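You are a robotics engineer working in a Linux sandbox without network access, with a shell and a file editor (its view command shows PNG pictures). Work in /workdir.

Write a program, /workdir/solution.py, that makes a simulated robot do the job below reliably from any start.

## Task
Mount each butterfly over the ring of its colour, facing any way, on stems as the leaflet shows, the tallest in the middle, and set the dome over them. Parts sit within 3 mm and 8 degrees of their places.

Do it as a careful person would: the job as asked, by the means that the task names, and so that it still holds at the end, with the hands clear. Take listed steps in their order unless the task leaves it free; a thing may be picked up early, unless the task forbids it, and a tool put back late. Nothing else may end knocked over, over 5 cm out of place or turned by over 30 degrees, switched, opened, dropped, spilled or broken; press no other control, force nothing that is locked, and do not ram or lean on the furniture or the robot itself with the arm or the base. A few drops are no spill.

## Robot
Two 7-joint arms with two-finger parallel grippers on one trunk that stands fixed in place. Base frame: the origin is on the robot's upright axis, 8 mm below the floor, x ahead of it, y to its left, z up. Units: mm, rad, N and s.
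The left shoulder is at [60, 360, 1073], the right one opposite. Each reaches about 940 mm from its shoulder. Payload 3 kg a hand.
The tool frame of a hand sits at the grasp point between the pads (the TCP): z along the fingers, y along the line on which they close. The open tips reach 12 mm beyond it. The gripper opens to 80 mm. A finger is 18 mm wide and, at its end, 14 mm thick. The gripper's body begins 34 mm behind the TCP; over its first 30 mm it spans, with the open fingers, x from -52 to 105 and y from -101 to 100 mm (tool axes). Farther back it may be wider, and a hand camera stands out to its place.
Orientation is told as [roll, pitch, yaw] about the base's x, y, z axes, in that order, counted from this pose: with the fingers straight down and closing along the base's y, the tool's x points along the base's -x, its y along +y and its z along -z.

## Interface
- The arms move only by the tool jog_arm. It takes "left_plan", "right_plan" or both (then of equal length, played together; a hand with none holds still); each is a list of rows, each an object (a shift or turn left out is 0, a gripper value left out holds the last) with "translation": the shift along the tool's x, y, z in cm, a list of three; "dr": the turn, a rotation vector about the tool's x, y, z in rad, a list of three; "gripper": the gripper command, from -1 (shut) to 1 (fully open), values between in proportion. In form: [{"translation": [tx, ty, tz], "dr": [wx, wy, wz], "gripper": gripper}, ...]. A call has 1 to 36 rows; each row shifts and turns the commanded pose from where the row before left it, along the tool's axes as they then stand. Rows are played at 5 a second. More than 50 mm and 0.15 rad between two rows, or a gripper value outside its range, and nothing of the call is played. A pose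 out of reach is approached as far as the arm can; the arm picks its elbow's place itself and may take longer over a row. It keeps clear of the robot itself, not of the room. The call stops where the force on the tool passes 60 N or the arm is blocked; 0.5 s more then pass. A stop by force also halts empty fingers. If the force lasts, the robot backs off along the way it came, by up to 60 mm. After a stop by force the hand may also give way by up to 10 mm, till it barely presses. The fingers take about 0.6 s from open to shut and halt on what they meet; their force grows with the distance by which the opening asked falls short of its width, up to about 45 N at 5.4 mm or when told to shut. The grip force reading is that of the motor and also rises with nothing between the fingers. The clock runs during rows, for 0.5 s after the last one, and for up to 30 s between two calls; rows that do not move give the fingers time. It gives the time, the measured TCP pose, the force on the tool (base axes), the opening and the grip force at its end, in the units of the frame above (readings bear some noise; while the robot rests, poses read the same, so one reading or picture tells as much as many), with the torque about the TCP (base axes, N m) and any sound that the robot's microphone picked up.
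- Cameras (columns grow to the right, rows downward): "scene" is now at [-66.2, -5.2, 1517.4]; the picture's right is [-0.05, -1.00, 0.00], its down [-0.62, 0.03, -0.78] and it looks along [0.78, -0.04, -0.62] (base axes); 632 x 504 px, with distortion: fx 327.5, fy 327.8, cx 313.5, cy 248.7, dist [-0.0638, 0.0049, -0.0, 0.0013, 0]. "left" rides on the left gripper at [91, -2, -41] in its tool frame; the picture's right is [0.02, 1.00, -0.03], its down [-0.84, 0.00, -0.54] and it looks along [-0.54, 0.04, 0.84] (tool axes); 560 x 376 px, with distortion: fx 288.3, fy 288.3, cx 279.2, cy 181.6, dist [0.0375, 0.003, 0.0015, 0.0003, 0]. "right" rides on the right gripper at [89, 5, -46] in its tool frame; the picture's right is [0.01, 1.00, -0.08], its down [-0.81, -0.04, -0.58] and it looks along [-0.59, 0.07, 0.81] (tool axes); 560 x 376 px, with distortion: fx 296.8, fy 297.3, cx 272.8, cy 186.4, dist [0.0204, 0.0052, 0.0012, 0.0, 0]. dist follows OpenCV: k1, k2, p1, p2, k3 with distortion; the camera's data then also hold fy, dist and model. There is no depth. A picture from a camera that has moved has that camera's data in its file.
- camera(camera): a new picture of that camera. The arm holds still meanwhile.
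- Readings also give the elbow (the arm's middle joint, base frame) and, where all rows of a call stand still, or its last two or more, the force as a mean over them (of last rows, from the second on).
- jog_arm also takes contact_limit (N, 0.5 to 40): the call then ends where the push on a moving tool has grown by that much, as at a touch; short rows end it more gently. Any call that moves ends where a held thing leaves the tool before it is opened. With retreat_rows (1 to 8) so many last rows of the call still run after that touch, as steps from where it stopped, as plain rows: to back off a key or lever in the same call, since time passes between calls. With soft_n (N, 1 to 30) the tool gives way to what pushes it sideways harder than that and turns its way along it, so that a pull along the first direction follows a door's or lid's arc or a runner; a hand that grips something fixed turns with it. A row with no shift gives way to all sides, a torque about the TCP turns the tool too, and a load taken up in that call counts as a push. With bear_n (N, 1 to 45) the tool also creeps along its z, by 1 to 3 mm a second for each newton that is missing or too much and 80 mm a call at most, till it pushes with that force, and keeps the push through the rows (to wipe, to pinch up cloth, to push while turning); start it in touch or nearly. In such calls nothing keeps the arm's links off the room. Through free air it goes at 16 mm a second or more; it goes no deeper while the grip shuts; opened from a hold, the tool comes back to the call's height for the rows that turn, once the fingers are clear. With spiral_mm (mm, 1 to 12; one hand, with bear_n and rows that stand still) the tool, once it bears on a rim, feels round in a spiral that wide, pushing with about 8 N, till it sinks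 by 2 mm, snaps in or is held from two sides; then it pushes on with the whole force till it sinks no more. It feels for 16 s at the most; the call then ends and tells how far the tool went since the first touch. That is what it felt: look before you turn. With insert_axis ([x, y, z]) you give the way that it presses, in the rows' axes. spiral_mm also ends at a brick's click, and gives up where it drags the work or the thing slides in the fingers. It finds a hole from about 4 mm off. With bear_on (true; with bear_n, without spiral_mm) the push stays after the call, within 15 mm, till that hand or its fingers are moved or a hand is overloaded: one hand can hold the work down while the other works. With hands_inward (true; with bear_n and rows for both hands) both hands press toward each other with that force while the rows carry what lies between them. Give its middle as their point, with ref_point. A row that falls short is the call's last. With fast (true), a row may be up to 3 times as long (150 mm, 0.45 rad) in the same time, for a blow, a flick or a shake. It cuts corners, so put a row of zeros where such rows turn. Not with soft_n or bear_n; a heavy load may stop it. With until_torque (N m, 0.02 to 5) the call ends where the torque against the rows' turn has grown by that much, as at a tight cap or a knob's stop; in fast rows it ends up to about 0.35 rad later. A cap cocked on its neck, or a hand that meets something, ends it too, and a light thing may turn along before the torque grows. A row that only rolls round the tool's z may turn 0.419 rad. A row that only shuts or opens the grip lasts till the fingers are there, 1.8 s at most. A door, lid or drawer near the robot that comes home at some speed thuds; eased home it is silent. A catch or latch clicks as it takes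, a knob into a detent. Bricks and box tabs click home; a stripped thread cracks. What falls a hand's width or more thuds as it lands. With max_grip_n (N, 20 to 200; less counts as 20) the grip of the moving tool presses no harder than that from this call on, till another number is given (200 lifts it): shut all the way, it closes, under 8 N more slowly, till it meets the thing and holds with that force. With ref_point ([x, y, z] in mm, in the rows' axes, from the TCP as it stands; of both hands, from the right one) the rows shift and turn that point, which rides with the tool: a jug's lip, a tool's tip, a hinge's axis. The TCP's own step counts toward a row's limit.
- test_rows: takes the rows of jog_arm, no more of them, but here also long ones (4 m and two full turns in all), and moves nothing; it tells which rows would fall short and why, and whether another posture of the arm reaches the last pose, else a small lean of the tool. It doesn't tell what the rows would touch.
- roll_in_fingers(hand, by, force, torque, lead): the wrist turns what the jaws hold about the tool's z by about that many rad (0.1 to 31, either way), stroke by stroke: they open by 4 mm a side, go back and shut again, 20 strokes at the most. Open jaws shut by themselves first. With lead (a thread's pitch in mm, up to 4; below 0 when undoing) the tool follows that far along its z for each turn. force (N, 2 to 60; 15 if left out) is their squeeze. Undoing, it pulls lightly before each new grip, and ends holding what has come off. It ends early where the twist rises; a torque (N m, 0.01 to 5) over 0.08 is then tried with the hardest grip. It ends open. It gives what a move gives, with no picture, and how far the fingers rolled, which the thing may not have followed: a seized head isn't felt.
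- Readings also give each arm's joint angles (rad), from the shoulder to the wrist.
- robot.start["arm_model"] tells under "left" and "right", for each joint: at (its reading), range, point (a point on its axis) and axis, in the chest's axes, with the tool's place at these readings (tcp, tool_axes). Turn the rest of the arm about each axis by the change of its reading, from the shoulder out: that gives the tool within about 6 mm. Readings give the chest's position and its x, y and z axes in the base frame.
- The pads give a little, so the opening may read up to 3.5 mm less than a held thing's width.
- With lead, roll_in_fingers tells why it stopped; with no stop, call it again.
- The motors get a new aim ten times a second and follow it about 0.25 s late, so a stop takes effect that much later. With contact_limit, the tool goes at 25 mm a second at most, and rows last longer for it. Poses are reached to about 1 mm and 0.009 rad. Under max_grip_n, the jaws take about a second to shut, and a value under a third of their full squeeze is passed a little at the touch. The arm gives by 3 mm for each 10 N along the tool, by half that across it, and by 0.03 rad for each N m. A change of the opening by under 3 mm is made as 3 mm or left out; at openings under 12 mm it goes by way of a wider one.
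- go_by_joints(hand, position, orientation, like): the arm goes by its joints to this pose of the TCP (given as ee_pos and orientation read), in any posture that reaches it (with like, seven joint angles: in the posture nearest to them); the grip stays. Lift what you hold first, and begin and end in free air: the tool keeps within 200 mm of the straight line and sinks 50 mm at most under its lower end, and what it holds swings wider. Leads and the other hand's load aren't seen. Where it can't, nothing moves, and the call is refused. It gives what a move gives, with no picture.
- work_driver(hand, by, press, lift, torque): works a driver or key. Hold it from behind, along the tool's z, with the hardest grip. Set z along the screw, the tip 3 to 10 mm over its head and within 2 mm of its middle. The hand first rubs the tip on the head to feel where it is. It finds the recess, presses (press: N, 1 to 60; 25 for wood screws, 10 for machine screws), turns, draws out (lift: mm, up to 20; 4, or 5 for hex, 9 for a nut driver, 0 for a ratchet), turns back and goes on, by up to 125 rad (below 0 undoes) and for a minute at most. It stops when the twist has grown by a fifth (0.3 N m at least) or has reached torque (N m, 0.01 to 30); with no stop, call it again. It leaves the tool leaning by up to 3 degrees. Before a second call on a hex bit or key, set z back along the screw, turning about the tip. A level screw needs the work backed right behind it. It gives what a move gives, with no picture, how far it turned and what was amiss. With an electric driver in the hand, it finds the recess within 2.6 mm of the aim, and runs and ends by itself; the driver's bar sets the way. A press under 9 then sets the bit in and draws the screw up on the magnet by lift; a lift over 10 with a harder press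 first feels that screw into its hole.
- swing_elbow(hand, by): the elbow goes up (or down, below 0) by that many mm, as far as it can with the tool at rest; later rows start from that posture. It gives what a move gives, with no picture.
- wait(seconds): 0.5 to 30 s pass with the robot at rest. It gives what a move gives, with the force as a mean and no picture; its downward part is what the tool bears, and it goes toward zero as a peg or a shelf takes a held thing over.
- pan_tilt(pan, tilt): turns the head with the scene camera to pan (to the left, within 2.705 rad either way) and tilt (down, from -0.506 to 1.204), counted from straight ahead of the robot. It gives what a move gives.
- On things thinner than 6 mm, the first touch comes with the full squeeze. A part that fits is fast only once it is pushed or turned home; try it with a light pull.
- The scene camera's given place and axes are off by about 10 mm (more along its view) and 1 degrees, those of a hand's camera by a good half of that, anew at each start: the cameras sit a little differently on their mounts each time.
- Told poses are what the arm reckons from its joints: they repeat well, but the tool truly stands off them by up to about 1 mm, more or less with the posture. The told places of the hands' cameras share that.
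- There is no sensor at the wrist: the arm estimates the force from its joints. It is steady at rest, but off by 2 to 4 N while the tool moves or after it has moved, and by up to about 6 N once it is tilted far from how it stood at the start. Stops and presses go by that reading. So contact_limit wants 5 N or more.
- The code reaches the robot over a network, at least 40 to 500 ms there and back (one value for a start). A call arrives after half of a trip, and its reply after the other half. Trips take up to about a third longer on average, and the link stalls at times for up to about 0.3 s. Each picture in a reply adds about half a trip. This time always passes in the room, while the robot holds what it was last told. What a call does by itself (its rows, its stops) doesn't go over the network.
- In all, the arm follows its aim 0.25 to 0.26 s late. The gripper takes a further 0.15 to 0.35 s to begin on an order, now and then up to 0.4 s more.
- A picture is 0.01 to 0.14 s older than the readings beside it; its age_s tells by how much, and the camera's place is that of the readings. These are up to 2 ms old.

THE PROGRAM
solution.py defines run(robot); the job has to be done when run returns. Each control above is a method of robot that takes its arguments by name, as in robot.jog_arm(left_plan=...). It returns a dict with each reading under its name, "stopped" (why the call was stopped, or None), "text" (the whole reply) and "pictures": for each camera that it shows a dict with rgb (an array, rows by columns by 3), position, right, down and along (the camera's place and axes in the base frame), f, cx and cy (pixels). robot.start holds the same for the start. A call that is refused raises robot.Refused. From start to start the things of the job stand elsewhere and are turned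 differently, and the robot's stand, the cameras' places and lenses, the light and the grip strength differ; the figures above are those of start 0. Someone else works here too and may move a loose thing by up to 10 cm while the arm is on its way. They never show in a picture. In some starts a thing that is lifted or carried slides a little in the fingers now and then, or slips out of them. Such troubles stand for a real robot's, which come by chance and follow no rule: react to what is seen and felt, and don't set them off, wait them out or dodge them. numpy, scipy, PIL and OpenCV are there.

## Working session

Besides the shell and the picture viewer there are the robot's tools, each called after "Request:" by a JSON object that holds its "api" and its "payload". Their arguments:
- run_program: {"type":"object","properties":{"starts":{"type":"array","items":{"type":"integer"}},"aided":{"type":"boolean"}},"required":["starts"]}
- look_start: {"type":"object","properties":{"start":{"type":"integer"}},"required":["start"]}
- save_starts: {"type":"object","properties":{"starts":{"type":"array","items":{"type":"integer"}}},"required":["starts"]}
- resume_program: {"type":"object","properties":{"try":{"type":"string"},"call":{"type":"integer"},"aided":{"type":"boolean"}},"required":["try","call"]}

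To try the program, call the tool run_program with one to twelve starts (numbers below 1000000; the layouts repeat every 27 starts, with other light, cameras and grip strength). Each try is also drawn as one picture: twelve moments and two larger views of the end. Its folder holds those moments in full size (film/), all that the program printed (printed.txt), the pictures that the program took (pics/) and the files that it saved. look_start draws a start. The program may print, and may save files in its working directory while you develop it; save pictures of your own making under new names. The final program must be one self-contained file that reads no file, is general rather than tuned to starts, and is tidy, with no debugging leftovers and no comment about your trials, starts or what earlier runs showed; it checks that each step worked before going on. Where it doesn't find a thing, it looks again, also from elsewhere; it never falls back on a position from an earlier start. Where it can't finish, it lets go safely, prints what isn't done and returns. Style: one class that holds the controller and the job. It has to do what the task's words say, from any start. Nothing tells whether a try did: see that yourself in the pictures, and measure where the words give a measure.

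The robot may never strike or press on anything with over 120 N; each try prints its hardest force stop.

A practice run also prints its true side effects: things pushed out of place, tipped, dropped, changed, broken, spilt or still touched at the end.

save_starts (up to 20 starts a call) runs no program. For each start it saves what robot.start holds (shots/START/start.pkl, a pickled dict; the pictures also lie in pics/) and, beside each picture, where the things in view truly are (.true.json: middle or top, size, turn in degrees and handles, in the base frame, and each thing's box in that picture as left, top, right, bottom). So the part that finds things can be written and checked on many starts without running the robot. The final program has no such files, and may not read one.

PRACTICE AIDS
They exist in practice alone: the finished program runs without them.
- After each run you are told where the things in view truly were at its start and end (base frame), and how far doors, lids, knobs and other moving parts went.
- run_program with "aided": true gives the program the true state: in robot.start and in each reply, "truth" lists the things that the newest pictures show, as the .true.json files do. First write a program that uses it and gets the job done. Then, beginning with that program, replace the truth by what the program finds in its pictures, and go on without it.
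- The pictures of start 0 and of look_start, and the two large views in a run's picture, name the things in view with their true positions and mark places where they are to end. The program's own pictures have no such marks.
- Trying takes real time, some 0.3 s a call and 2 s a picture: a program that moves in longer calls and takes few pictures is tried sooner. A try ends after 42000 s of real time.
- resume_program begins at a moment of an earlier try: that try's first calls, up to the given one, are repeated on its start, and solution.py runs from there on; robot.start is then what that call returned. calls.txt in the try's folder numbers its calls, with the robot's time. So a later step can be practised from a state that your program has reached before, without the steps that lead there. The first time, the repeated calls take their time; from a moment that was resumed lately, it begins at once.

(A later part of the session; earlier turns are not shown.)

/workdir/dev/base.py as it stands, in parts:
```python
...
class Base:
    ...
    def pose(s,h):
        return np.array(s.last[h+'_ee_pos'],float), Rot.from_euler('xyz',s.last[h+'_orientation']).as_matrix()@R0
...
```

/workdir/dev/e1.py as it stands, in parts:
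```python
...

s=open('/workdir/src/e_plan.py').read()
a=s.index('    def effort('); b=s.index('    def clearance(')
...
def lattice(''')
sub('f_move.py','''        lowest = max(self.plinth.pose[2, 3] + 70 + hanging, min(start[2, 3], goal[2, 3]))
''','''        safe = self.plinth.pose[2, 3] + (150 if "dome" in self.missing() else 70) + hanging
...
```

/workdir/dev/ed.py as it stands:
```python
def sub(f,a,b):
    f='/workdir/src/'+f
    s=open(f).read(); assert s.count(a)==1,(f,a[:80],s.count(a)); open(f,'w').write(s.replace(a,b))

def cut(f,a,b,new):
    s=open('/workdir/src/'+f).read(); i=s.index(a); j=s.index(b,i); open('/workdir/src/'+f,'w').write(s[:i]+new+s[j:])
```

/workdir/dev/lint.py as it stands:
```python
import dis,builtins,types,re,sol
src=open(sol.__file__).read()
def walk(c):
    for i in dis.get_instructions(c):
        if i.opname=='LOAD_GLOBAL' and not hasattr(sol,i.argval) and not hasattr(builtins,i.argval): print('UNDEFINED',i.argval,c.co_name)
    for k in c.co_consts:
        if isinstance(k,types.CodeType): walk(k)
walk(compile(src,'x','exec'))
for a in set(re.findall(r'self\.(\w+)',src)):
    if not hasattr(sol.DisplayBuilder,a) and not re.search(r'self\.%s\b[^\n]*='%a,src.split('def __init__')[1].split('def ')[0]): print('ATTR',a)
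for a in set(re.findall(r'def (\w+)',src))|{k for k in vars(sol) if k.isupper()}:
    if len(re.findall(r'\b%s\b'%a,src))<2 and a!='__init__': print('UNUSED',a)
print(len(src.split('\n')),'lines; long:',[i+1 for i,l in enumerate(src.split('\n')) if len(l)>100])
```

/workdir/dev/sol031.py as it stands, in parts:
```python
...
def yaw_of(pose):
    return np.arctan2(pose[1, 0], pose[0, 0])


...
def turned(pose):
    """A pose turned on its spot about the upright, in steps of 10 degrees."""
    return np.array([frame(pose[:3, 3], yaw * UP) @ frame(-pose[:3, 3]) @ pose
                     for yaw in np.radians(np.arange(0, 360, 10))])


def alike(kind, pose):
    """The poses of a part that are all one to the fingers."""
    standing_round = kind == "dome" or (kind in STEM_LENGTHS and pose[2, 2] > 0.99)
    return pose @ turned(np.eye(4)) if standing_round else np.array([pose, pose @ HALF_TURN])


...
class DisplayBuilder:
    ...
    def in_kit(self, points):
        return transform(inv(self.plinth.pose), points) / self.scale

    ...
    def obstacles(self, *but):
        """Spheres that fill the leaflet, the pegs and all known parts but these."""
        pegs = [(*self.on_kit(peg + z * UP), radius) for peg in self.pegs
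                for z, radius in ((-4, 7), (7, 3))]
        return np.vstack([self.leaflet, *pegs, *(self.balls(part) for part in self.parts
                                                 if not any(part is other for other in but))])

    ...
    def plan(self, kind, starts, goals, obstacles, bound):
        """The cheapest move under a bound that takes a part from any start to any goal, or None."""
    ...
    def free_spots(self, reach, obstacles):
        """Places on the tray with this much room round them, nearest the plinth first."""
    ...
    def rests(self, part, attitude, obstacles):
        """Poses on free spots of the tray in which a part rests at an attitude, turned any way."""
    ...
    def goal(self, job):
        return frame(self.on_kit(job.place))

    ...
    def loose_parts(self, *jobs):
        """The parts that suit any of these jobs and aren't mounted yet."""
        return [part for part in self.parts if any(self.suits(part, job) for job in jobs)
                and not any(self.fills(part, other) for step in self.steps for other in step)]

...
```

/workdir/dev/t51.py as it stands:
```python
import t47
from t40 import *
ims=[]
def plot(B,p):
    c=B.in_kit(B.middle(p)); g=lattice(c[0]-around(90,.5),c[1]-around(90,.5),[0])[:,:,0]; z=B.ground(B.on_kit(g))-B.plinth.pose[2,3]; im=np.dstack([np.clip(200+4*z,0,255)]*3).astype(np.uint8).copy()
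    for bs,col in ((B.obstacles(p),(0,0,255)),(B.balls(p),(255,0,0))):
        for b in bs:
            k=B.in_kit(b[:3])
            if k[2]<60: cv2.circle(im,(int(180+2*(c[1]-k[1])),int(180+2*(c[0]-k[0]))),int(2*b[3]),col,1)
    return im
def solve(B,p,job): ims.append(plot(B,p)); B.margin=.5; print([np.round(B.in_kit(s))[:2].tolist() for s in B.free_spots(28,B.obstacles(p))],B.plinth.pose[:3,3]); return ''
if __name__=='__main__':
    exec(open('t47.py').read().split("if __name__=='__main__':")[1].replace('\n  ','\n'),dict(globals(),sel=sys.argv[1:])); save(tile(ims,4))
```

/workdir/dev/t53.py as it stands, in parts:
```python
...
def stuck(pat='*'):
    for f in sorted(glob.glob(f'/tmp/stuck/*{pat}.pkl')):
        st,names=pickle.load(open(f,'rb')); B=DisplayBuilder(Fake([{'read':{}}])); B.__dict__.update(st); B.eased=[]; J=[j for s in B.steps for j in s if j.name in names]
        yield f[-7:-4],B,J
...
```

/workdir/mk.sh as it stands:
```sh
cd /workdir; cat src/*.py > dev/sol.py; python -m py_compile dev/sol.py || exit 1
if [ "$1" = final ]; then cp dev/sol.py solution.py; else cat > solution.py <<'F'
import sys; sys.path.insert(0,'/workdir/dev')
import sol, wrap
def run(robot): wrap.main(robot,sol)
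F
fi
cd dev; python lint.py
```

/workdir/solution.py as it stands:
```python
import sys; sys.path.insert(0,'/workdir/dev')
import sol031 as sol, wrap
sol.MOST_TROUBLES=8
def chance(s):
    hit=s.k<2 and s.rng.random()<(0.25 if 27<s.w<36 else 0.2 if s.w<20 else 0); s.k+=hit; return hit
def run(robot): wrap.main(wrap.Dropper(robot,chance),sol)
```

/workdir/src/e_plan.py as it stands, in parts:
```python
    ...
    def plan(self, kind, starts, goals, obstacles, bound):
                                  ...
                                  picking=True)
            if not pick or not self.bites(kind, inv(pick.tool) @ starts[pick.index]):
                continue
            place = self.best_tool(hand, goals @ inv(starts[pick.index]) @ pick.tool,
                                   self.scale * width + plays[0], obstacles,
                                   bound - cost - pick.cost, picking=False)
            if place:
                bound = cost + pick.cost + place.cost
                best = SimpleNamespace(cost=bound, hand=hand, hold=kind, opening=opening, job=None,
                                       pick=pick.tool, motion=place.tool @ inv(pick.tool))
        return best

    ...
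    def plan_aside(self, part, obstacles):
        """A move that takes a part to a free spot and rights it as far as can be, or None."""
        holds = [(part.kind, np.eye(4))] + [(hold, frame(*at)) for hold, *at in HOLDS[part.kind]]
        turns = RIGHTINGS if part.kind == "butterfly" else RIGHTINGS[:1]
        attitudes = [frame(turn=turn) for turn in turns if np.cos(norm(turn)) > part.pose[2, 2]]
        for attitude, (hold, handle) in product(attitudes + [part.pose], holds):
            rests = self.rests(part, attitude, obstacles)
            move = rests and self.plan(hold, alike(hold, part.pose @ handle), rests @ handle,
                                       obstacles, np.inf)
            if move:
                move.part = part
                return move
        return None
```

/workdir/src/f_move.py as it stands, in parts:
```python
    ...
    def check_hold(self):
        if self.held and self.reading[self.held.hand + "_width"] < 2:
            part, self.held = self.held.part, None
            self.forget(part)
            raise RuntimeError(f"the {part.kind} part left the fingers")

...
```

```bash
cd /workdir; grep -n -v "^\[[0-9]* [0-9]*\]   fit plinth" runs/031_start194/trace.txt | cut -c1-200 | sed -n '/butterfly/,$p' | grep -n -A14 "TAKE butterfly" | cut -d: -f2- | tail -120
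```

```text
130:[229 592] TAKE butterfly white left  cost 2.4 [(-15, -108), (-15, -100)] [ -69.2 -226.3  -13.7]
[234 602]   slide butterfly 96 [-1.  0.  0.]
[234 602]   fit butterfly 0.94 [82, 82] d [0.5 0.4 0.2] [ 0.   0.  -0.2]
[234 602]   fit butterfly 0.93 [82, 82] d [ 0.2 -0.2 -0. ] [ 0.7 -0.3  0.2]
[234 602]   fit butterfly 0.93 [82, 82] d [-0.  0.  0.] [-0.  0. -0.]
[236 606]   held w 32.1
[239 611]   TRUE-est (tool axes) [ 1.4 -0.1  0.4] tilt 0
[239 611]   fit butterfly 0.48 [69] d [-0.2  0.1 -0.2] [ 0.2 -0.1  0. ]
[239 611]   inhand [-0.  -0.2 -0.3] [ 0.2 -0.1  0. ] 32.1
[241 617]   lower [ 0.2 -0.5  1. ] [0.8, 0.9, -2.1]
[245 622]   DONE white butterfly
143:[245 622] TAKE butterfly orange left  cost 1.6 [(-10, -109), (-10, 20)] [ -69.  -148.1  -13.8]
[249 628]   slide butterfly 98 [0. 1. 0.]
[249 628]   fit butterfly 0.91 [82, 82] d [ 0.  -0.4 -0.3] [ 0.   0.  -0.2]
[249 628]   fit butterfly 0.89 [82, 82] d [ 0.2 -0.3  0. ] [ 0.8 -0.4  0.1]
[249 628]   fit butterfly 0.89 [82, 82] d [-0.  0.  0.] [-0.  0. -0.]
[251 633]   held w 31.8
[252 638]   play left [ 60.5 -66.1 -14.5  14.6   4.2  94.6] injected drop 0.0 [1.2, 0.5, -1.5] [ 0.3  0.8  0.4  1.2 -0.3  1.1 -0.7]
[252 638]   FORGET butterfly [ -69.1 -147.6  -14.1]
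[252 638] !! go RuntimeError('the butterfly part left the fingers')
[262 662] detect 1 butterfly 4 (60,) b[-64, -134, -22]:191
154:[262 662] TAKE butterfly orange right  cost 1.6 [(-10, 87), (-10, 20)] [ -64.5 -134.5  -21.6]
[266 698]   slide butterfly 98 [0. 1. 0.]
[266 698]   fit butterfly 0.95 [82, 82] d [-0.5 -1.3  0.9] [-0.  -0.  -0.5]
[266 698]   fit butterfly 0.95 [82, 82] d [-0.2 -0.1 -0. ] [-0.7 -0.3  0.2]
[266 698]   fit butterfly 0.94 [82, 82] d [ 0.  0. -0.] [ 0.  0. -0.]
[268 702]   held w 32.1
[269 704]   play right [ 69.9 -78.7 -16.   -9.4  -0.7 -61.7] stopped in row 4 (right hand): the held thing left the tool; the commanded  4.8 [0.9, -2.7, 1.6] [ 0.1  0.6  0.3  1.6 -0.1  0.8 -1. ]
[269 704] !! go RuntimeError('the right arm was stopped: stopped in row 4 (right hand): the held thing left the tool; the commanded pose is now the measured one')
[270 708]   FORGET butterfly [ -64.9 -134.9  -20.8]
[270 708] !! go RuntimeError('the butterfly part left the fingers')
[279 723] detect 1 butterfly 4 (60,) b[-64, -135, -22]:189
166:[279 723] TAKE butterfly orange right  cost 1.8 [(-10, 87), (-10, 20)] [ -63.7 -134.8  -21.7]
[283 760]   slide butterfly 98 [0. 1. 0.]
[283 760]   fit butterfly 0.95 [82, 82] d [-0.4 -0.8  0.6] [-0.  -0.  -0.4]
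[283 760]   fit butterfly 0.95 [82, 82] d [-0.3 -0.1  0. ] [-0.9 -0.2  0.3]
[283 760]   fit butterfly 0.94 [82, 82] d [ 0. -0. -0.] [-0. -0. -0.]
[285 764]   held w 32.1
[286 766]   play right [ 67.9 -76.6 -15.5  -9.   -0.2 -59.9] stopped in row 4 (right hand): the held thing left the tool; the commanded  18.3 [1.5, -0.6, 3.3] [ 0.2  0.6  0.2  1.6 -0.   0.9 -1. ]
[286 766] !! go RuntimeError('the right arm was stopped: stopped in row 4 (right hand): the held thing left the tool; the commanded pose is now the measured one')
[287 770]   FORGET butterfly [ -64.1 -134.7  -21.1]
[287 770] !! go RuntimeError('the butterfly part left the fingers')
[296 786] detect 1 butterfly 4 (60,) b[-11, -128, 0]L:162
[296 786] planned 16
179:[296 786] TAKE butterfly yellow right RELAY cost 8.9 [(5, 82), (5, 40)] [ -69.3 -383.   -13.5]
[300 822]   slide butterfly 98 [ 1. -1.  0.]
[300 822]   fit butterfly 0.97 [82, 82] d [-0.6 -0.   0.5] [0.  0.  0.3]
[300 822]   fit butterfly 0.97 [82, 82] d [ 0.2 -0.  -0. ] [ 0.6 -0.1 -0.2]
[300 822]   fit butterfly 0.97 [82, 82] d [-0. -0.  0.] [-0.  0.  0.]
[302 826]   held w 32.1
[305 835]   lower [0.2 1.  1. ] [2.1, -1.6, 1.1]
186:[308 840] TAKE butterfly yellow left  cost 3.5 [(-15, 40), (-15, -10)] [ -69.1 -109.6  -21.7]
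[314 854]   slide butterfly 98 [ 0. -1.  0.]
[314 854]   fit butterfly 0.91 [82, 82] d [-0.2 -0.1  0.6] [-0.   0.   0.4]
[314 854]   fit butterfly 0.89 [82, 82] d [ 0.3 -0.  -0. ] [ 0.8  0.4 -0.2]
[314 854]   fit butterfly 0.89 [82, 82] d [-0. -0.  0.] [-0. -0.  0.]
[316 859]   held w 31.8
[319 864]   TRUE-est (tool axes) [0.2 1.1 1.2] tilt 1
[319 864]   fit butterfly 0.43 [66] d [-0.   0.1  0.1] [ 0. -0. -0.]
[319 864]   inhand [ 0.   0.1 -0.1] [ 0. -0. -0.] 31.8
[321 870]   lower [ 0.2 -0.2  1. ] [-1.1, 3.2, -0.7]
[325 874]   DONE yellow butterfly
199:[325 874] TAKE butterfly orange right RELAY cost 6.6 [(30, -95), (-53, 0)] [ -10.5 -127.8   -0.1]
[331 904]   slide butterfly 85 [0. 1. 0.]
[331 904]   fit butterfly 0.68 [118, 119] d [-1.3  1.7  1.3] [ 4.3  3.8 -0.5]
[331 904]   fit butterfly 0.71 [118, 118] d [-0.4 -0.2  0. ] [ 1.2 -0.6  0. ]
[331 904]   fit butterfly 0.71 [118, 118] d [0. 0. 0.] [-0.1  0.  -0. ]
[331 904]   fit butterfly 0.70 [118, 118] d [-0. -0. -0.] [ 0.1 -0.   0. ]
[333 909]   held w 31.5
[336 920]   lower [0.6 0.3 0.4] [0.2, 0.0, 2.4]
207:[339 925] TAKE butterfly orange right RELAY cost 9.6 [(28, 180), (28, -20)] [-85.6 106.    1.7]
[343 941]   slide butterfly 6 [-4. -1.  0.]
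[343 941]   fit butterfly 0.25 [77, 77] d [ 2.8 -0.7  6.6] [ -3.8 -16.3   0. ]
[343 941]   fit butterfly 0.21 [78, 78] d [ 0.1  0.5 -0. ] [-0.6 -0.2 -3.1]
[343 941]   FORGET butterfly [-86.4 104.6   8.3]
[343 941] !! close_in RuntimeError("the butterfly part isn't where it was seen")
```

```bash
cd /workdir; grep -v "fit \|slide\|inhand\|TRUE-est" runs/031_start199/trace.txt | cut -c1-230 | sed -n '/injected/,$p' | head -70
```

```text
[37 93]   play left [ -26.  -126.8  -37.8    0.9    0.2   12.4] injected drop 0.0 [0.4, 0.0, -0.9] [ 0.   0.5  0.   1.5 -0.   1.   0. ]
[37 93]   FORGET medium [  78.3 -264.6   -7.8]
[37 93] !! go RuntimeError('the medium part left the fingers')
[45 108]   FORGET tall [  50.5 -131.7   -9.7]
[45 108] detect 2 medium 4 (60,) t[40, -175, -16]L:198 m[78, -164, -1]L:187
[45 108] TAKE medium  left  cost 0.2 [(-10, -20), (-10, 10)] [  78.5 -306.7   -7.8]
[51 151]   held w 11.8
[56 161]   lower [ 0.2 -0.7 -0.2] [0.3, -0.8, 0.2]
[60 165]   DONE medium stem of the green ring
[60 165] TAKE medium  left  cost 1.2 [(-25, -20), (-25, 50)] [  78.5 -390.8   -7.8]
[66 174]   held w 11.5
[71 184]   lower [0.2 0.1 0. ] [0.1, -1.5, -1.2]
[75 189]   DONE medium stem of the red ring
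[75 189] planned 34
[75 189] TAKE medium  left RELAY cost 13.0 [(10, -89), (10, 61)] [  78.4 -164.2   -1.1]
[81 230]   play left [ 0.9  0.2 -4.8 -0.1  0.1 -0.1] stopped in row 6 (left hand): the force on the tool changed by as much as w 24.0 [-0.2, -0.9, 0.2]
[82 232]   held w 10.9
[85 242]   lower [ 0.6  0.8 -0.3] [-1.0, 0.1, -0.8]
[88 246] TAKE medium  left  cost 4.4 [(-25, 61), (65, -140)] [ -6.9 174.  -15.9]
[94 255]   play left [-1.8  0.5 -2.9  0.1  0.1  0.1] stopped in row 4 (left hand): the force on the tool changed by as much as w 24.0 [-0.4, -2.1, 0.3]
[95 257]   held w 10.9
[100 271]   lower [-0.3  0.3  1. ] [-0.4, 0.4, -0.2]
[104 276]   DONE medium stem of the purple ring
[104 276] TAKE tall  left RELAY cost 15.2 [(0, 14), (0, 61)] [  39.9 -174.8  -16.4]
[110 303]   play left [-0.6  0.1 -3.6 -0.  -0.1 -0.3] stopped in row 5 (left hand): the force on the tool changed by as much as w 24.3 [-0.6, -0.5, -1.4]
[111 305]   held w 10.9
[114 313]   lower [ 0.   0.3 -0.7] [-0.6, -1.0, -1.0]
[117 318] TAKE tall  left  cost 5.2 [(-25, 61), (65, -140)] [  0.3 182.  -16. ]
[123 326]   play left [-1.7 -0.2 -3.2  0.2 -0.1 -0.2] stopped in row 5 (left hand): the force on the tool changed by as much as w 24.0 [-0.1, -0.1, -0.6]
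[124 328]   held w 10.9
[130 343]   lower [ 0.  -0.1  1.5] [0.0, -0.6, -0.2]
[134 347]   DONE tall stem of the blue ring
[134 347] TAKE short  left  cost 0.6 [(10, 0), (10, -20)] [-116.5 -229.3  -21.2]
[140 361]   held w 10.9
[141 365]   play left [  17.  -179.   -16.9    2.4   -0.2  -13. ] injected drop 0.0 [-1.1, -0.7, -0.8] [ 0.3  0.4 -0.2  1.8  0.1  1.1  0. ]
[141 365]   FORGET short [-116.7 -229.4  -21.2]
[141 365] !! go RuntimeError('the short part left the fingers')
[149 380]   FORGET butterfly [   4.9 -187.6  -14. ]
[149 380] detect 1 butterfly 4 (60,) 
[149 380] detect 1 short 4 (60,) s[10, -205, -10]L:74
[171 448] detect 1 butterfly 14 (28,) b[199, -457, -36]L:38
[171 448] TAKE short  left  cost 1.0 [(10, -60), (10, -20)] [  57.9 -210.9   -9.7]
[179 496]   held w 10.9
[184 505]   lower [ 0.7 -0.3 -0. ] [-0.2, -0.2, -0.1]
[188 509]   DONE short stem of the yellow ring
[188 509] TAKE short  left  cost 1.0 [(-15, -20), (-15, -80)] [  53.  -249.8   -9.7]
[194 518]   held w 10.9
[199 528]   lower [ 0.3  0.1 -0.4] [-0.3, -1.3, -0.4]
[203 533]   DONE short stem of the white ring
[203 533] TAKE short  left  cost 6.6 [(-18, -41), (55, -140)] [   9.9 -204.9   -9.8]
[208 547]   play left [ -7.   -0.3 -16.6   0.    0.   -0.2] stopped in row 8 (left hand): the force on the tool changed by as much as w 23.7 [-1.2, 0.2, 0.7]
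[208 547] !! take RuntimeError("the fingers can't get down to the short part")
[213 556] TAKE short  left  cost 5.4 [(-17, -35), (60, -130)] [  12.8 -205.7   -6.2]
[218 564]   play left [ -4.3  -0.  -20.8  -0.1  -0.1   0.1] stopped in row 8 (left hand): the force on the tool changed by as much as w 23.7 [0.7, -0.2, 1.7]
[218 564] !! take RuntimeError("the fingers can't get down to the short part")
[223 575] TAKE short  left  cost 5.6 [(-10, -40), (60, -130)] [   7.9 -201.7   -7.5]
[230 586]   FORGET short [   4.8 -198.3   -6.2]
[230 586] !! take RuntimeError("the fingers didn't close on the short part")
[239 603] detect 1 short 4 (60,) s[9, -218, -16]L:69
[239 603] planned 49
[239 603] TAKE short  left RELAY cost 12.8 [(5, 20), (5, 0)] [   8.5 -218.3  -15.9]
[243 641]   FORGET short [  18.  -213.6  -15.9]
[243 641] !! close_in RuntimeError("the short part isn't where it was seen")
[252 656] detect 1 short 4 (60,) s[15, -216, -16]L:82
[252 656] planned 53
[252 656] planned 60
[252 656] TAKE short  left RELAY cost 15.3 [(30, 27), (15, -40)] [  15.4 -215.8  -16.2]
[257 695]   play left [ 15.4   2.9 -21.5   0.4  -1.   -0.7] stopped in row 2 (left hand): the force on the tool changed by as much as w 17.9 [-0.2, -1.1, -0.8]
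[257 695] !! take RuntimeError("the fingers can't get down to the short part")
[262 703] planned 26
```

```bash
cd /workdir; grep -v "fit \|slide\|inhand\|TRUE-est" runs/031_start198/trace.txt | cut -c1-200 | sed -n '/TAKE short/,$p' | grep -v "held w\|  lower" | head -70; cat dev/t36.py
```

```text
[107 236] TAKE short  left  cost 1.5 [(5, -40), (5, -40)] [-114.9 -207.3  -21. ]
[124 271]   DONE short stem of the yellow ring
[124 271] TAKE short  right  cost 0.8 [(-15, 50), (-15, 20)] [ 120.9 -345.7  -20.9]
[141 306]   DONE short stem of the orange ring
[141 306] TAKE short  left  cost 4.1 [(35, -190), (35, 60)] [  53.6 -305.4   -9.7]
[150 336]   play left [142.3 -78.5  49.1 -10.  -27.1 110.5] stopped in row 26 (left hand): the held thing left the tool; the commanded  0.0 [-0.3, -1.5, 0.0] [ 0.2  0.7  0.3  1.4  0.1  0.8 -0.5]
[150 336]   FORGET short [  52.5 -306.4   -9.7]
[150 336] !! go RuntimeError('the short part left the fingers')
[160 358] detect 1 short 4 (60,) s[-68, -206, -16]L:110
[160 358] planned 27
[160 358] planned 35
[160 358] TAKE short  left RELAY cost 2.3 [(-5, -127), (-5, -50)] [ -68.5 -205.8  -16. ]
[168 408]   play left [-0.2  0.5 -3.5  0.  -0.3  0. ] stopped in row 6 (left hand): the force on the tool changed by as much as w 46.6 [0.7, -0.2, 0.8]
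[175 423] planned 52
[175 423] planned 35
[175 423] TAKE short  left RELAY cost 0.1 [(0, -50), (0, -50)] [-74.2  84.3 -15.9]
[181 461]   play left [-0.3  0.3 -3.5  0.2 -0.1  0.3] stopped in row 6 (left hand): the force on the tool changed by as much as w 46.6 [-0.6, -0.8, 0.1]
[188 474] planned 24
[188 474] planned 41
[188 474] planned 29
[188 474]   FORGET short [-74.4  85.2 -15.9]
[197 521]   FORGET butterfly [ -68.9 -226.1  -14. ]
[197 521] detect 1 butterfly 4 (60,) 
[197 521] detect 1 short 4 (60,) s[-74, 85, -16]L:151
[219 591] detect 1 butterfly 14 (28,) b[-68, -226, -11]L:205
[219 591] !! advance RuntimeError("the short stem of the white ring can't be reached")
[223 630] planned 53
[223 630] planned 50
[223 630] TAKE short  left RELAY cost 0.4 [(0, -49), (0, -50)] [-73.9  85.2 -16. ]
[231 678]   play left [-0.6  0.  -4.   0.  -0.1  0. ] stopped in row 7 (left hand): the force on the tool changed by as much as w 47.0 [-2.2, -0.6, 0.8]
[238 692] planned 22
[238 692] planned 33
[238 692] TAKE short  left RELAY cost 0.1 [(0, -50), (0, -50)] [-74.2  84.7 -15.9]
[244 730]   play left [ 0.  -0.8 -4.2 -0.2  0.3 -0.1] stopped in row 6 (left hand): the force on the tool changed by as much as w 46.6 [0.1, 0.2, 1.0]
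[251 743] planned 23
[251 743] planned 19
[251 743] planned 27
[251 743]   FORGET short [-74.2  84.2 -15.9]
[260 789] detect 1 short 4 (60,) s[-74, 85, -16]L:139
[260 789] !! advance RuntimeError("the short stem of the white ring can't be reached")
[264 825] TAKE butterfly orange left  cost 1.7 [(-10, -112), (-10, 20)] [ -68.7 -148.   -14.1]
[279 854]   DONE orange butterfly
[279 854] TAKE butterfly yellow right  cost 3.1 [(-25, 67), (-25, 70)] [   4.8 -343.7  -13.9]
[296 888]   DONE yellow butterfly
[296 888] TAKE butterfly green left  cost 2.7 [(-15, -92), (-15, -30)] [ -68.7 -382.9  -14. ]
[313 922]   DONE green butterfly
[313 922] TAKE butterfly red right  cost 2.0 [(-5, 92), (-5, 40)] [   4.8 -265.5  -14. ]
[330 955]   DONE red butterfly
[330 955] TAKE butterfly purple left  cost 1.5 [(24, -123), (-10, -50)] [ -68.1 -226.2  -10.6]
[337 975]   play left [ 1.7  0.6 -3.   0.2  0.1 -0.1] stopped in row 10 (left hand): the force on the tool changed by as much as  42.2 [0.0, 1.1, 3.3]
[347 992] !! mount RuntimeError("the purple butterfly isn't plainly seen in its place")
[351 1000]   FORGET butterfly [-43.1  24.9  39. ]
[351 1000] detect 1 butterfly 2 (60,) 
[373 1066] detect 1 butterfly 12 (28,) b[-19, 18, 24]L:180
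[373 1066] TAKE butterfly orange right RELAY cost 3.3 [(-10, 20), (-10, 40)] [-43.1 -24.9  16. ]
[380 1113]   play right [ -5.2   0.6 -27.1   0.1   0.2  -0. ] injected drop 0.0 [-0.4, 0.2, -0.4] [ 0.3  0.5  0.3  1.8 -0.2  0.7 -0. ]
[380 1113]   FORGET butterfly [-43.4 -25.5  17. ]
[380 1113] !! go RuntimeError('the butterfly part left the fingers')
[390 1136] detect 1 butterfly 4 (60,) b[-83, -111, 0]L:164
[390 1136] TAKE butterfly red left RELAY cost 1.3 [(0, 40), (0, 0)] [  0.  -49.8  39. ]
[402 1190] TAKE butterfly yellow left RELAY cost 3.2 [(25, -110), (25, 40)] [ 43.1 -24.9  16. ]
[414 1222] TAKE butterfly green left RELAY cost 1.3 [(-10, -30), (-10, 40)] [43.1 24.9 39. ]
[426 1251] TAKE tall  left RELAY cost 0.0 [(0, -20), (0, 0)] [ 0.  0. -0.]
[433 1267]   play left [-54.9  85.  -41.2  -0.2   0.   16. ] stopped in row 3 (left hand): the held thing left the tool; the commanded p 0.0 [-0.8, -0.6, -0.1] [ 0.1  0.6  0.3  1.4 -0.2  1.1  0.2]
[433 1267]   FORGET tall [-0.2  0.7 -0. ]
[433 1267] !! go RuntimeError('the tall part left the fingers')
[441 1282] detect 1 tall 4 (60,) t[0, 0, 0]:145
[441 1282] TAKE tall  left RELAY cost 0.3 [(-5, -20), (-5, 50)] [0.2 0.2 0. ]
[453 1339] TAKE butterfly purple left RELAY cost 4.8 [(28, -48), (28, -87)] [-18.7  18.3  23.5]
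[465 1364] TAKE tall  left  cost 0.6 [(15, -90), (15, -50)] [-59.9 170.4  -9.7]
from off import *
run=sys.argv[1]; L=wrap.calls(run); P=np.array(eval(sys.argv[2]),float); a,b=int(sys.argv[3]),int(sys.argv[4]); ims=[]; half=int((sys.argv+[40])[5])
for n,c in enumerate(L):
    if a<=n<=b and c[0]=='camera':
        d=list(c[2]['pictures'].values())[0]; v=SimpleNamespace(pose=camera_pose(d),dist=d['dist'],focal=d['f'],centre=np.array([d['cx'],d['cy']])); q=project(v,P); r=norm(v.pose[:3,3]-P)
        t=[t for t in c[2].get('truth') or [] if 'centre' in t and norm(t['centre']-P)<8]
        if 10<q[0]<550 and 10<q[1]<366:
            s=int(2*half*290/r); ims.append((r,n,cv2.resize(cv2.getRectSubPix(np.array(d['rgb']),(s,s),tuple(q.tolist())),(240,240),interpolation=cv2.INTER_CUBIC)[::-1,::-1],t))
ims.sort(key=lambda x:x[0]); ims=ims[:10]; print([(round(r),n) for r,n,_,_ in ims],[x[3] for x in ims if x[3]][:1]); save(tile([x[2] for x in ims],5))
```

```bash
cd /workdir/dev; cat off.py stuck.py t54.py t53.py t47.py; ls /tmp/stuck; head -20 ../runs/031_start198/trace.txt | grep survey
```

```text
"offline helpers"
import glob,pickle,sys,time,types,numpy as np,cv2
src=''.join(open(f).read() for f in sorted(glob.glob('/workdir/src/*.py')))
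open('/workdir/dev/sol.py','w').write(src)
from sol import *
import sol
from cam import load,save,tile
from truth import things
np.set_printoptions(suppress=True,precision=2,linewidth=190)
class Fake:
    def __init__(s,L): s.L=L; s.start=dict(pickle.load(open('/workdir/shots/3/start.pkl','rb'))); s.start.update(L[0]['read'])
    def camera(s,camera): return {'pictures':{camera:s.d}}
def view(B,d):
    B.robot.d=d; B.reading=d['read']; v=B.photograph(d['cam']); v.tag=d.get('tag'); v.read=d['read']; return v
def draw(B,v,ths,sc=2,crop=None,layer=None):
    im=v.rgb if layer is None else np.dstack([np.nan_to_num(v.layers[...,0])*300]*3)
    im=cv2.resize(np.clip(im,0,255).astype(np.uint8),None,fx=sc,fy=sc,interpolation=cv2.INTER_CUBIC)
    P=[]
    for t in ths:
        l=B.outline(t,v)
        for p in l.pixels:
            q=tuple(np.round((p+.5)*sc-.5).astype(int).tolist()); P.append(q); cv2.circle(im,q,1 if sc>2 else 0,(0,255,255),-1)
    if crop and P:
        c=(np.min(P,0)+np.max(P,0))//2; im=cv2.getRectSubPix(im,(crop,crop),(float(c[0])+.5*(1-crop%2),float(c[1])+.5*(1-crop%2)))
    elif crop: im=im[:crop,:crop]*0
    return im
if not hasattr(DisplayBuilder,'tool'):
    def tool(s,h): return frame(s.reading[h+'_ee_pos'],Rotation.from_euler('xyz',s.reading[h+'_orientation']).as_rotvec())@np.diag([-1.,1,-1,1])
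    DisplayBuilder.tool=tool
def setup(s):
    L=load(f'011_start{s}'); B=DisplayBuilder(Fake(L)); Vs=[view(B,d) for d in L]
    sc,P=match_plinth(Vs[0],np.arange(300,1200,3),np.arange(-800,800,3),range(800,901,50))
    x,y,z=P[:3,3]
    sc2,P=match_plinth(Vs[1],x+around(220,2),y+around(200,2),z+around(75,15))
    pl=SimpleNamespace(kind='plinth',pose=P,seated=True); B.plinth=pl
    B.fit(pl,[Vs[1]],(20,20,20,0,0,.2)); used=[Vs[1]]
    for v in Vs[5:7]+Vs[2:5]+Vs[7:]:
        B.place_camera(v)
        if B.align(v,[pl]): used.append(v); B.calibrate([pl],used)
    for v in Vs: B.place_camera(v)
    return B,Vs,used
def restore(s):
    L=load(f'011_start{s}'); B=DisplayBuilder(Fake(L)); B.mounts,B.scale,B.plinth,B.parts,sh=pickle.load(open(f'/tmp/st{s}.pkl','rb'))
    Vs=[view(B,d) for d in L[1:]]
    for v,x in zip(Vs,sh): v.shift=x; B.place_camera(v)
    return B,Vs
import wrap,importlib,os
def again(run,n,mod=None):
    "state after call n of a run (replayed by the version that made it), as the current class"
    m=importlib.import_module(mod or 'sol'+run[:3]); A=m.DisplayBuilder(wrap.Replay(run,n)); wrap.trace(A,open(os.devnull,'w'))
    try: A.run()
    except wrap.End as e:
        if e.args[0]!=n: print('diverged at',e)
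    B=DisplayBuilder(A.robot); B.__dict__.update({k:v for k,v in A.__dict__.items() if not isinstance(v,types.FunctionType)}); return B
def states(name,pat='*'):
    for f in sorted(glob.glob(f'/tmp/g/{name}_{pat}.pkl')):
        for b in pickle.load(open(f,'rb')):
            run,n,st,a=pickle.loads(b); B=DisplayBuilder(Fake([{'read':{}}])); B.__dict__.update(st); yield run,n,B,a
MIDS={'short':6.7,'medium':18.2,'tall':29.7,'butterfly':11.7,'dome':72}
"replay a run up to its first 'can't be reached' and save the state before that planning"
import sys,re,pickle,importlib,types,os,wrap
for run in sys.argv[1:]:
    T=open(f'/workdir/runs/{run}/trace.txt').read().split('\n'); i=[k for k,l in enumerate(T) if "can't be reached" in l][0]
    while 'planned' not in T[i] and 'TAKE' not in T[i] and not ('FORGET' in T[i] and ('planned' in T[i-1] or 'DONE' in T[i-1] or 'detect' in T[i-1])): i-=1
    n=int(T[i][1:].split()[0]); m=importlib.import_module('sol'+run[:3]); A=m.DisplayBuilder(wrap.Replay(run,n+60)); wrap.trace(A,open(os.devnull,'w')); f=A.next_move
    def nm(jobs,margin):
        if A.robot.n>=n:
            st={k:v for k,v in A.__dict__.items() if k not in('robot','costs') and not isinstance(v,types.FunctionType)}
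            st['steps']=[[types.SimpleNamespace(name=j.name,kind=j.kind,colour=j.colour,place=j.place,needs=getattr(j,'needs',[])) for j in s] for s in A.steps]
            pickle.dump((st,[j.name for j in jobs]),open(f'/tmp/stuck/{run}.pkl','wb')); raise wrap.End('saved')
        return f(jobs,margin)
    A.next_move=nm
    try: A.run()
    except wrap.End as e: print(run,n,e,flush=True)
from t53 import *
import t47
for pat in sys.argv[1:]:
  for n,B,J in stuck(pat):
    p=[p for p in B.loose_parts(*J) if p.pose[2,2]<.99][0]; print(n,p.kind,t47.solve(B,p,[j for j in J if B.suits(p,j)][0]),flush=True)
from t51 import *
def stuck(pat='*'):
    for f in sorted(glob.glob(f'/tmp/stuck/*{pat}.pkl')):
        st,names=pickle.load(open(f,'rb')); B=DisplayBuilder(Fake([{'read':{}}])); B.__dict__.update(st); B.eased=[]; J=[j for s in B.steps for j in s if j.name in names]
        yield f[-7:-4],B,J
if __name__=='__main__':
    for n,B,J in stuck():
        for p in B.loose_parts(*J):
            if p.pose[2,2]<.99: ims.append(cv2.resize(plot(B,p),(300,300),interpolation=cv2.INTER_AREA)); print(n,p.kind,B.in_kit(B.middle(p)).round(),p.pose[:3,2],B.plinth.pose[:2,3].round())
    save(tile(ims,4))
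from t40 import *
sel=sys.argv[1:]
def solve(B,p,job):
    t0=time.time(); o=''
    for _ in range(6):
        m=B.any_move([job])
        if not m: o+=' NONE'; break
        ln=lambda t:round(np.degrees(np.arctan2(t[2,0],-t[2,2])))
        o+=f" {'D' if m.job else 'R'}{m.cost:.0f}{'!' if B.margin<0 else '~' if B.margin<1 else ''}({ln(m.pick)},{ln(m.motion@m.pick)})"
        if m.job: break
        m.part.pose=m.motion@m.part.pose; o+=f"{m.hold.split()[-1][0]}{'' if m.part is p else 'N'}t{np.degrees(np.arccos(np.clip(p.pose[2,2],-1,1))):.0f}"
    return f'{round(time.time()-t0)}s'+o
if __name__=='__main__':
  for i,(name,B,V,T,new) in enumerate(drops()):
    if name not in sel and str(i%2) not in sel: continue
    n,P=pickle.load(open('/tmp/d/'+name.replace('/','_'),'rb')); B.reading=B.robot.start
    for t in new[:1]:
        C=[p for p in P[n:] if p.kind==t['kind'] and norm(centre(B,p)-t['centre'])<5]
        if not C: continue
        p=C[0]; jobs=[j for s in B.steps for j in s]; p.colour=B.lost.colour; k=[i for i,j in enumerate(jobs) if B.suits(p,j)][-1]
        B.parts=P[:n]+[p]
        for j in jobs[:k]:
            L=[q for q in B.loose_parts(j) if q is not p]
            if L: B.forget(L[0])
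            B.parts.append(SimpleNamespace(kind=j.kind,colour=j.colour,pose=B.goal(j)))
        for q in B.loose_parts(jobs[k]):
            if q is not p: B.forget(q)
        at=B.in_kit(B.middle(p)).round().astype(int).tolist(); o=solve(B,p,jobs[k])
        if len(o.split())>2 or 'NONE' in o or '!' in o: print(name,p.kind[0],t['tilt'],at,o,flush=True)
029_start181.pkl
029_start186.pkl
030_start187.pkl
030_start188.pkl
030_start190.pkl
030_start191.pkl
030_start193.pkl
[28 58] survey [] [729.6 109.6 862. ] 1.037 missing [] woprbyg
```

```bash
cd /workdir; ls runs/031_start198 runs/031_start198/film
```

```text
runs/031_start198:
calls.pkl
calls.txt
film
film.png
pics
printed.txt
solution.py
trace.txt

runs/031_start198/film:
00_0s.png
01_33s.png
02_83s.png
03_108s.png
04_178s.png
05_255s.png
06_393s.png
07_626s.png
08_914s.png
09_1102s.png
10_1320s.png
11_1506s.png
```

```bash
cd /workdir/dev; timeout 560 python stuck.py 031_start198; cat t51.py
```

```text
Trouble: the medium part left the fingers
Trouble: the short part left the fingers
031_start198 188 saved
import t47
from t40 import *
ims=[]
def plot(B,p):
    c=B.in_kit(B.middle(p)); g=lattice(c[0]-around(90,.5),c[1]-around(90,.5),[0])[:,:,0]; z=B.ground(B.on_kit(g))-B.plinth.pose[2,3]; im=np.dstack([np.clip(200+4*z,0,255)]*3).astype(np.uint8).copy()
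    for bs,col in ((B.obstacles(p),(0,0,255)),(B.balls(p),(255,0,0))):
        for b in bs:
            k=B.in_kit(b[:3])
            if k[2]<60: cv2.circle(im,(int(180+2*(c[1]-k[1])),int(180+2*(c[0]-k[0]))),int(2*b[3]),col,1)
    return im
def solve(B,p,job): ims.append(plot(B,p)); B.margin=.5; print([np.round(B.in_kit(s))[:2].tolist() for s in B.free_spots(28,B.obstacles(p))],B.plinth.pose[:3,3]); return ''
if __name__=='__main__':
    exec(open('t47.py').read().split("if __name__=='__main__':")[1].replace('\n  ','\n'),dict(globals(),sel=sys.argv[1:])); save(tile(ims,4))
```

View /workdir/runs/031_start198/film/07_626s.png

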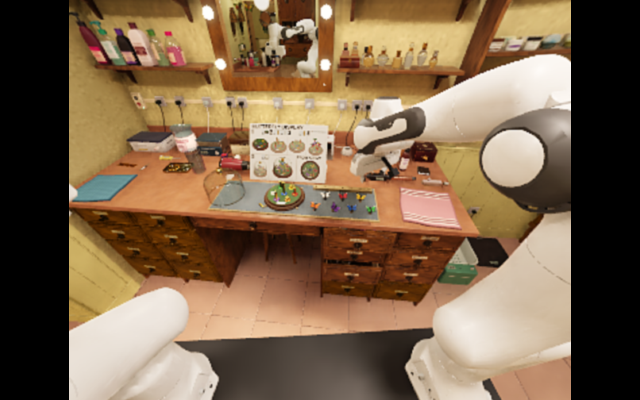

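```bash
cd /workdir/dev; cat > t55.py <<'E'
from t53 import *
for n,B,J in stuck('198'):
    p=[p for p in B.loose_parts(*J) if p.pose[2,2]<.99][0]; B.margin=.5; B.costs={}
    O=B.obstacles(p); job=J[0]; print(job.name,job.place,B.plinth.pose[:3,3],np.degrees(yaw_of(B.plinth.pose)))
    print([(q.kind,B.in_kit(q.pose[:3,3]).round().tolist()) for q in B.parts])
    print([B.in_kit(s)[:2].round().tolist() for s in B.free_spots(18,O)])
    goals=turned(B.goal(job))
    for att in (np.eye(4),p.pose):
        R=B.rests(p,att,O); print(len(R))
    U=B.rests(p,np.eye(4),O); UU=np.array([x for u in U for x in alike('short',u)])
    for u in U:
        m=B.plan('short',alike('short',u),goals,O,np.inf); print('upright',B.in_kit(u[:3,3]).round(),m and round(m.cost,1))
    t=time.time()
    R=np.array([x for r in B.rests(p,p.pose,O) for x in alike('short',r)])
    m=B.plan('short',R,goals,O,np.inf); print('lying->goal',m and (m.cost,m.hand,B.in_kit(m.pick[:3,3])),time.time()-t)
    m=B.plan('short',R,UU,O,np.inf); print('lying->upright',m and (m.cost,m.hand,B.in_kit(m.pick[:3,3]),B.in_kit((m.motion@m.pick)[:3,3])),time.time()-t)
E
python t55.py
```

```text
short stem of the white ring [ 0.  49.8  0. ] [729.9 109.7 862. ] -8.645539330792865
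[('butterfly', [5.0, -187.0, -14.0]), ('butterfly', [-69.0, -148.0, -14.0]), ('butterfly', [-69.0, -226.0, -14.0]), ('butterfly', [5.0, -266.0, -14.0]), ('butterfly', [-69.0, -305.0, -14.0]), ('butterfly', [5.0, -344.0, -14.0]), ('butterfly', [-69.0, -383.0, -14.0]), ('dome', [-4.0, 278.0, -21.0]), ('tall', [-0.0, -0.0, -0.0]), ('medium', [43.0, 25.0, -0.0]), ('medium', [-43.0, 25.0, -0.0]), ('short', [43.0, -25.0, 0.0]), ('short', [-43.0, -25.0, 0.0]), ('medium', [-0.0, -50.0, -0.0]), ('short', [-74.0, 85.0, -16.0])]
[[-70.0, 90.0], [70.0, -90.0], [70.0, 90.0], [-70.0, -100.0], [-10.0, -130.0], [-40.0, 140.0], [40.0, 140.0], [70.0, 190.0]]
8
134
upright [-70.  90. -10.] 0.7
upright [ 70. -90. -10.] 1.5
upright [ 70.  90. -10.] 1.3
upright [ -70. -100.  -10.] 0.8
upright [ -10. -130.  -10.] 0.8
upright [-40. 140. -10.] 0.9
upright [ 40. 140. -10.] 1.4
upright [ 70. 190. -10.] None
lying->goal (np.float64(6.900240659130332), 'left', array([ -82.8, -102.1,   -7.4])) 9.165364742279053
lying->upright (np.float64(4.394507957794693), 'right', array([-77.5,  91.4,  -6.5]), array([-78.9,  87. ,   4.8])) 9.707995176315308
```

```bash
cd /workdir/dev; cat > /tmp/e.py <<'E'
from ed import *
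sub('e_plan.py','''                best = SimpleNamespace(cost=bound, hand=hand, hold=kind, opening=opening, job=None,
                                       pick=pick.tool, motion=place.tool @ inv(pick.tool))''','''                best = SimpleNamespace(cost=bound, hand=hand, hold=kind, opening=opening, job=None,
                                       index=pick.index, pick=pick.tool,
                                       motion=place.tool @ inv(pick.tool))''')
sub('e_plan.py','''        for attitude, (hold, handle) in product(attitudes + [part.pose], holds):
            rests = self.rests(part, attitude, obstacles)
            move''','''        choices = [self.rests(part, attitude, obstacles) for attitude in attitudes + [part.pose]]
        if part.pose[2, 2] < 0.9 and choices[0] and choices[-1]:
            # What can't be righted at once is best laid so that it can be righted from there.
            lying, upright = (np.vstack([alike(part.kind, rest) for rest in rests])
                              for rests in (choices[-1], choices[0]))
            onward = self.plan(part.kind, lying, upright, obstacles, np.inf)
            choices.insert(-1, [choices[-1][onward.index // 2]] if onward else [])
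        for rests, (hold, handle) in product(choices, holds):
            move''')
sub('f_move.py','''        if self.held and self.reading[self.held.hand + "_width"] < 2:
''','''        if self.held and (self.reading[self.held.hand + "_width"] < 2
                          or "left the tool" in str(self.reading["stopped"])):
''')
E
PYTHONPATH=. python /tmp/e.py; timeout 570 python t54.py 198 181 186
```

```text
198 short 59s R2~(0,0)pt90 R9(55,-35)st0 D1(10,10)
181 medium 43s R2~(12,10)et90 R11(-5,-5)mt90 D4(-25,65)
186 butterfly 43s R5~(24,-30)ft0 D1(-10,-10)
```

```bash
cd /workdir; sh mk.sh final; cp dev/sol.py dev/sol032.py; wc -l solution.py
```

```text
1596 lines; long: []
1595 solution.py
```

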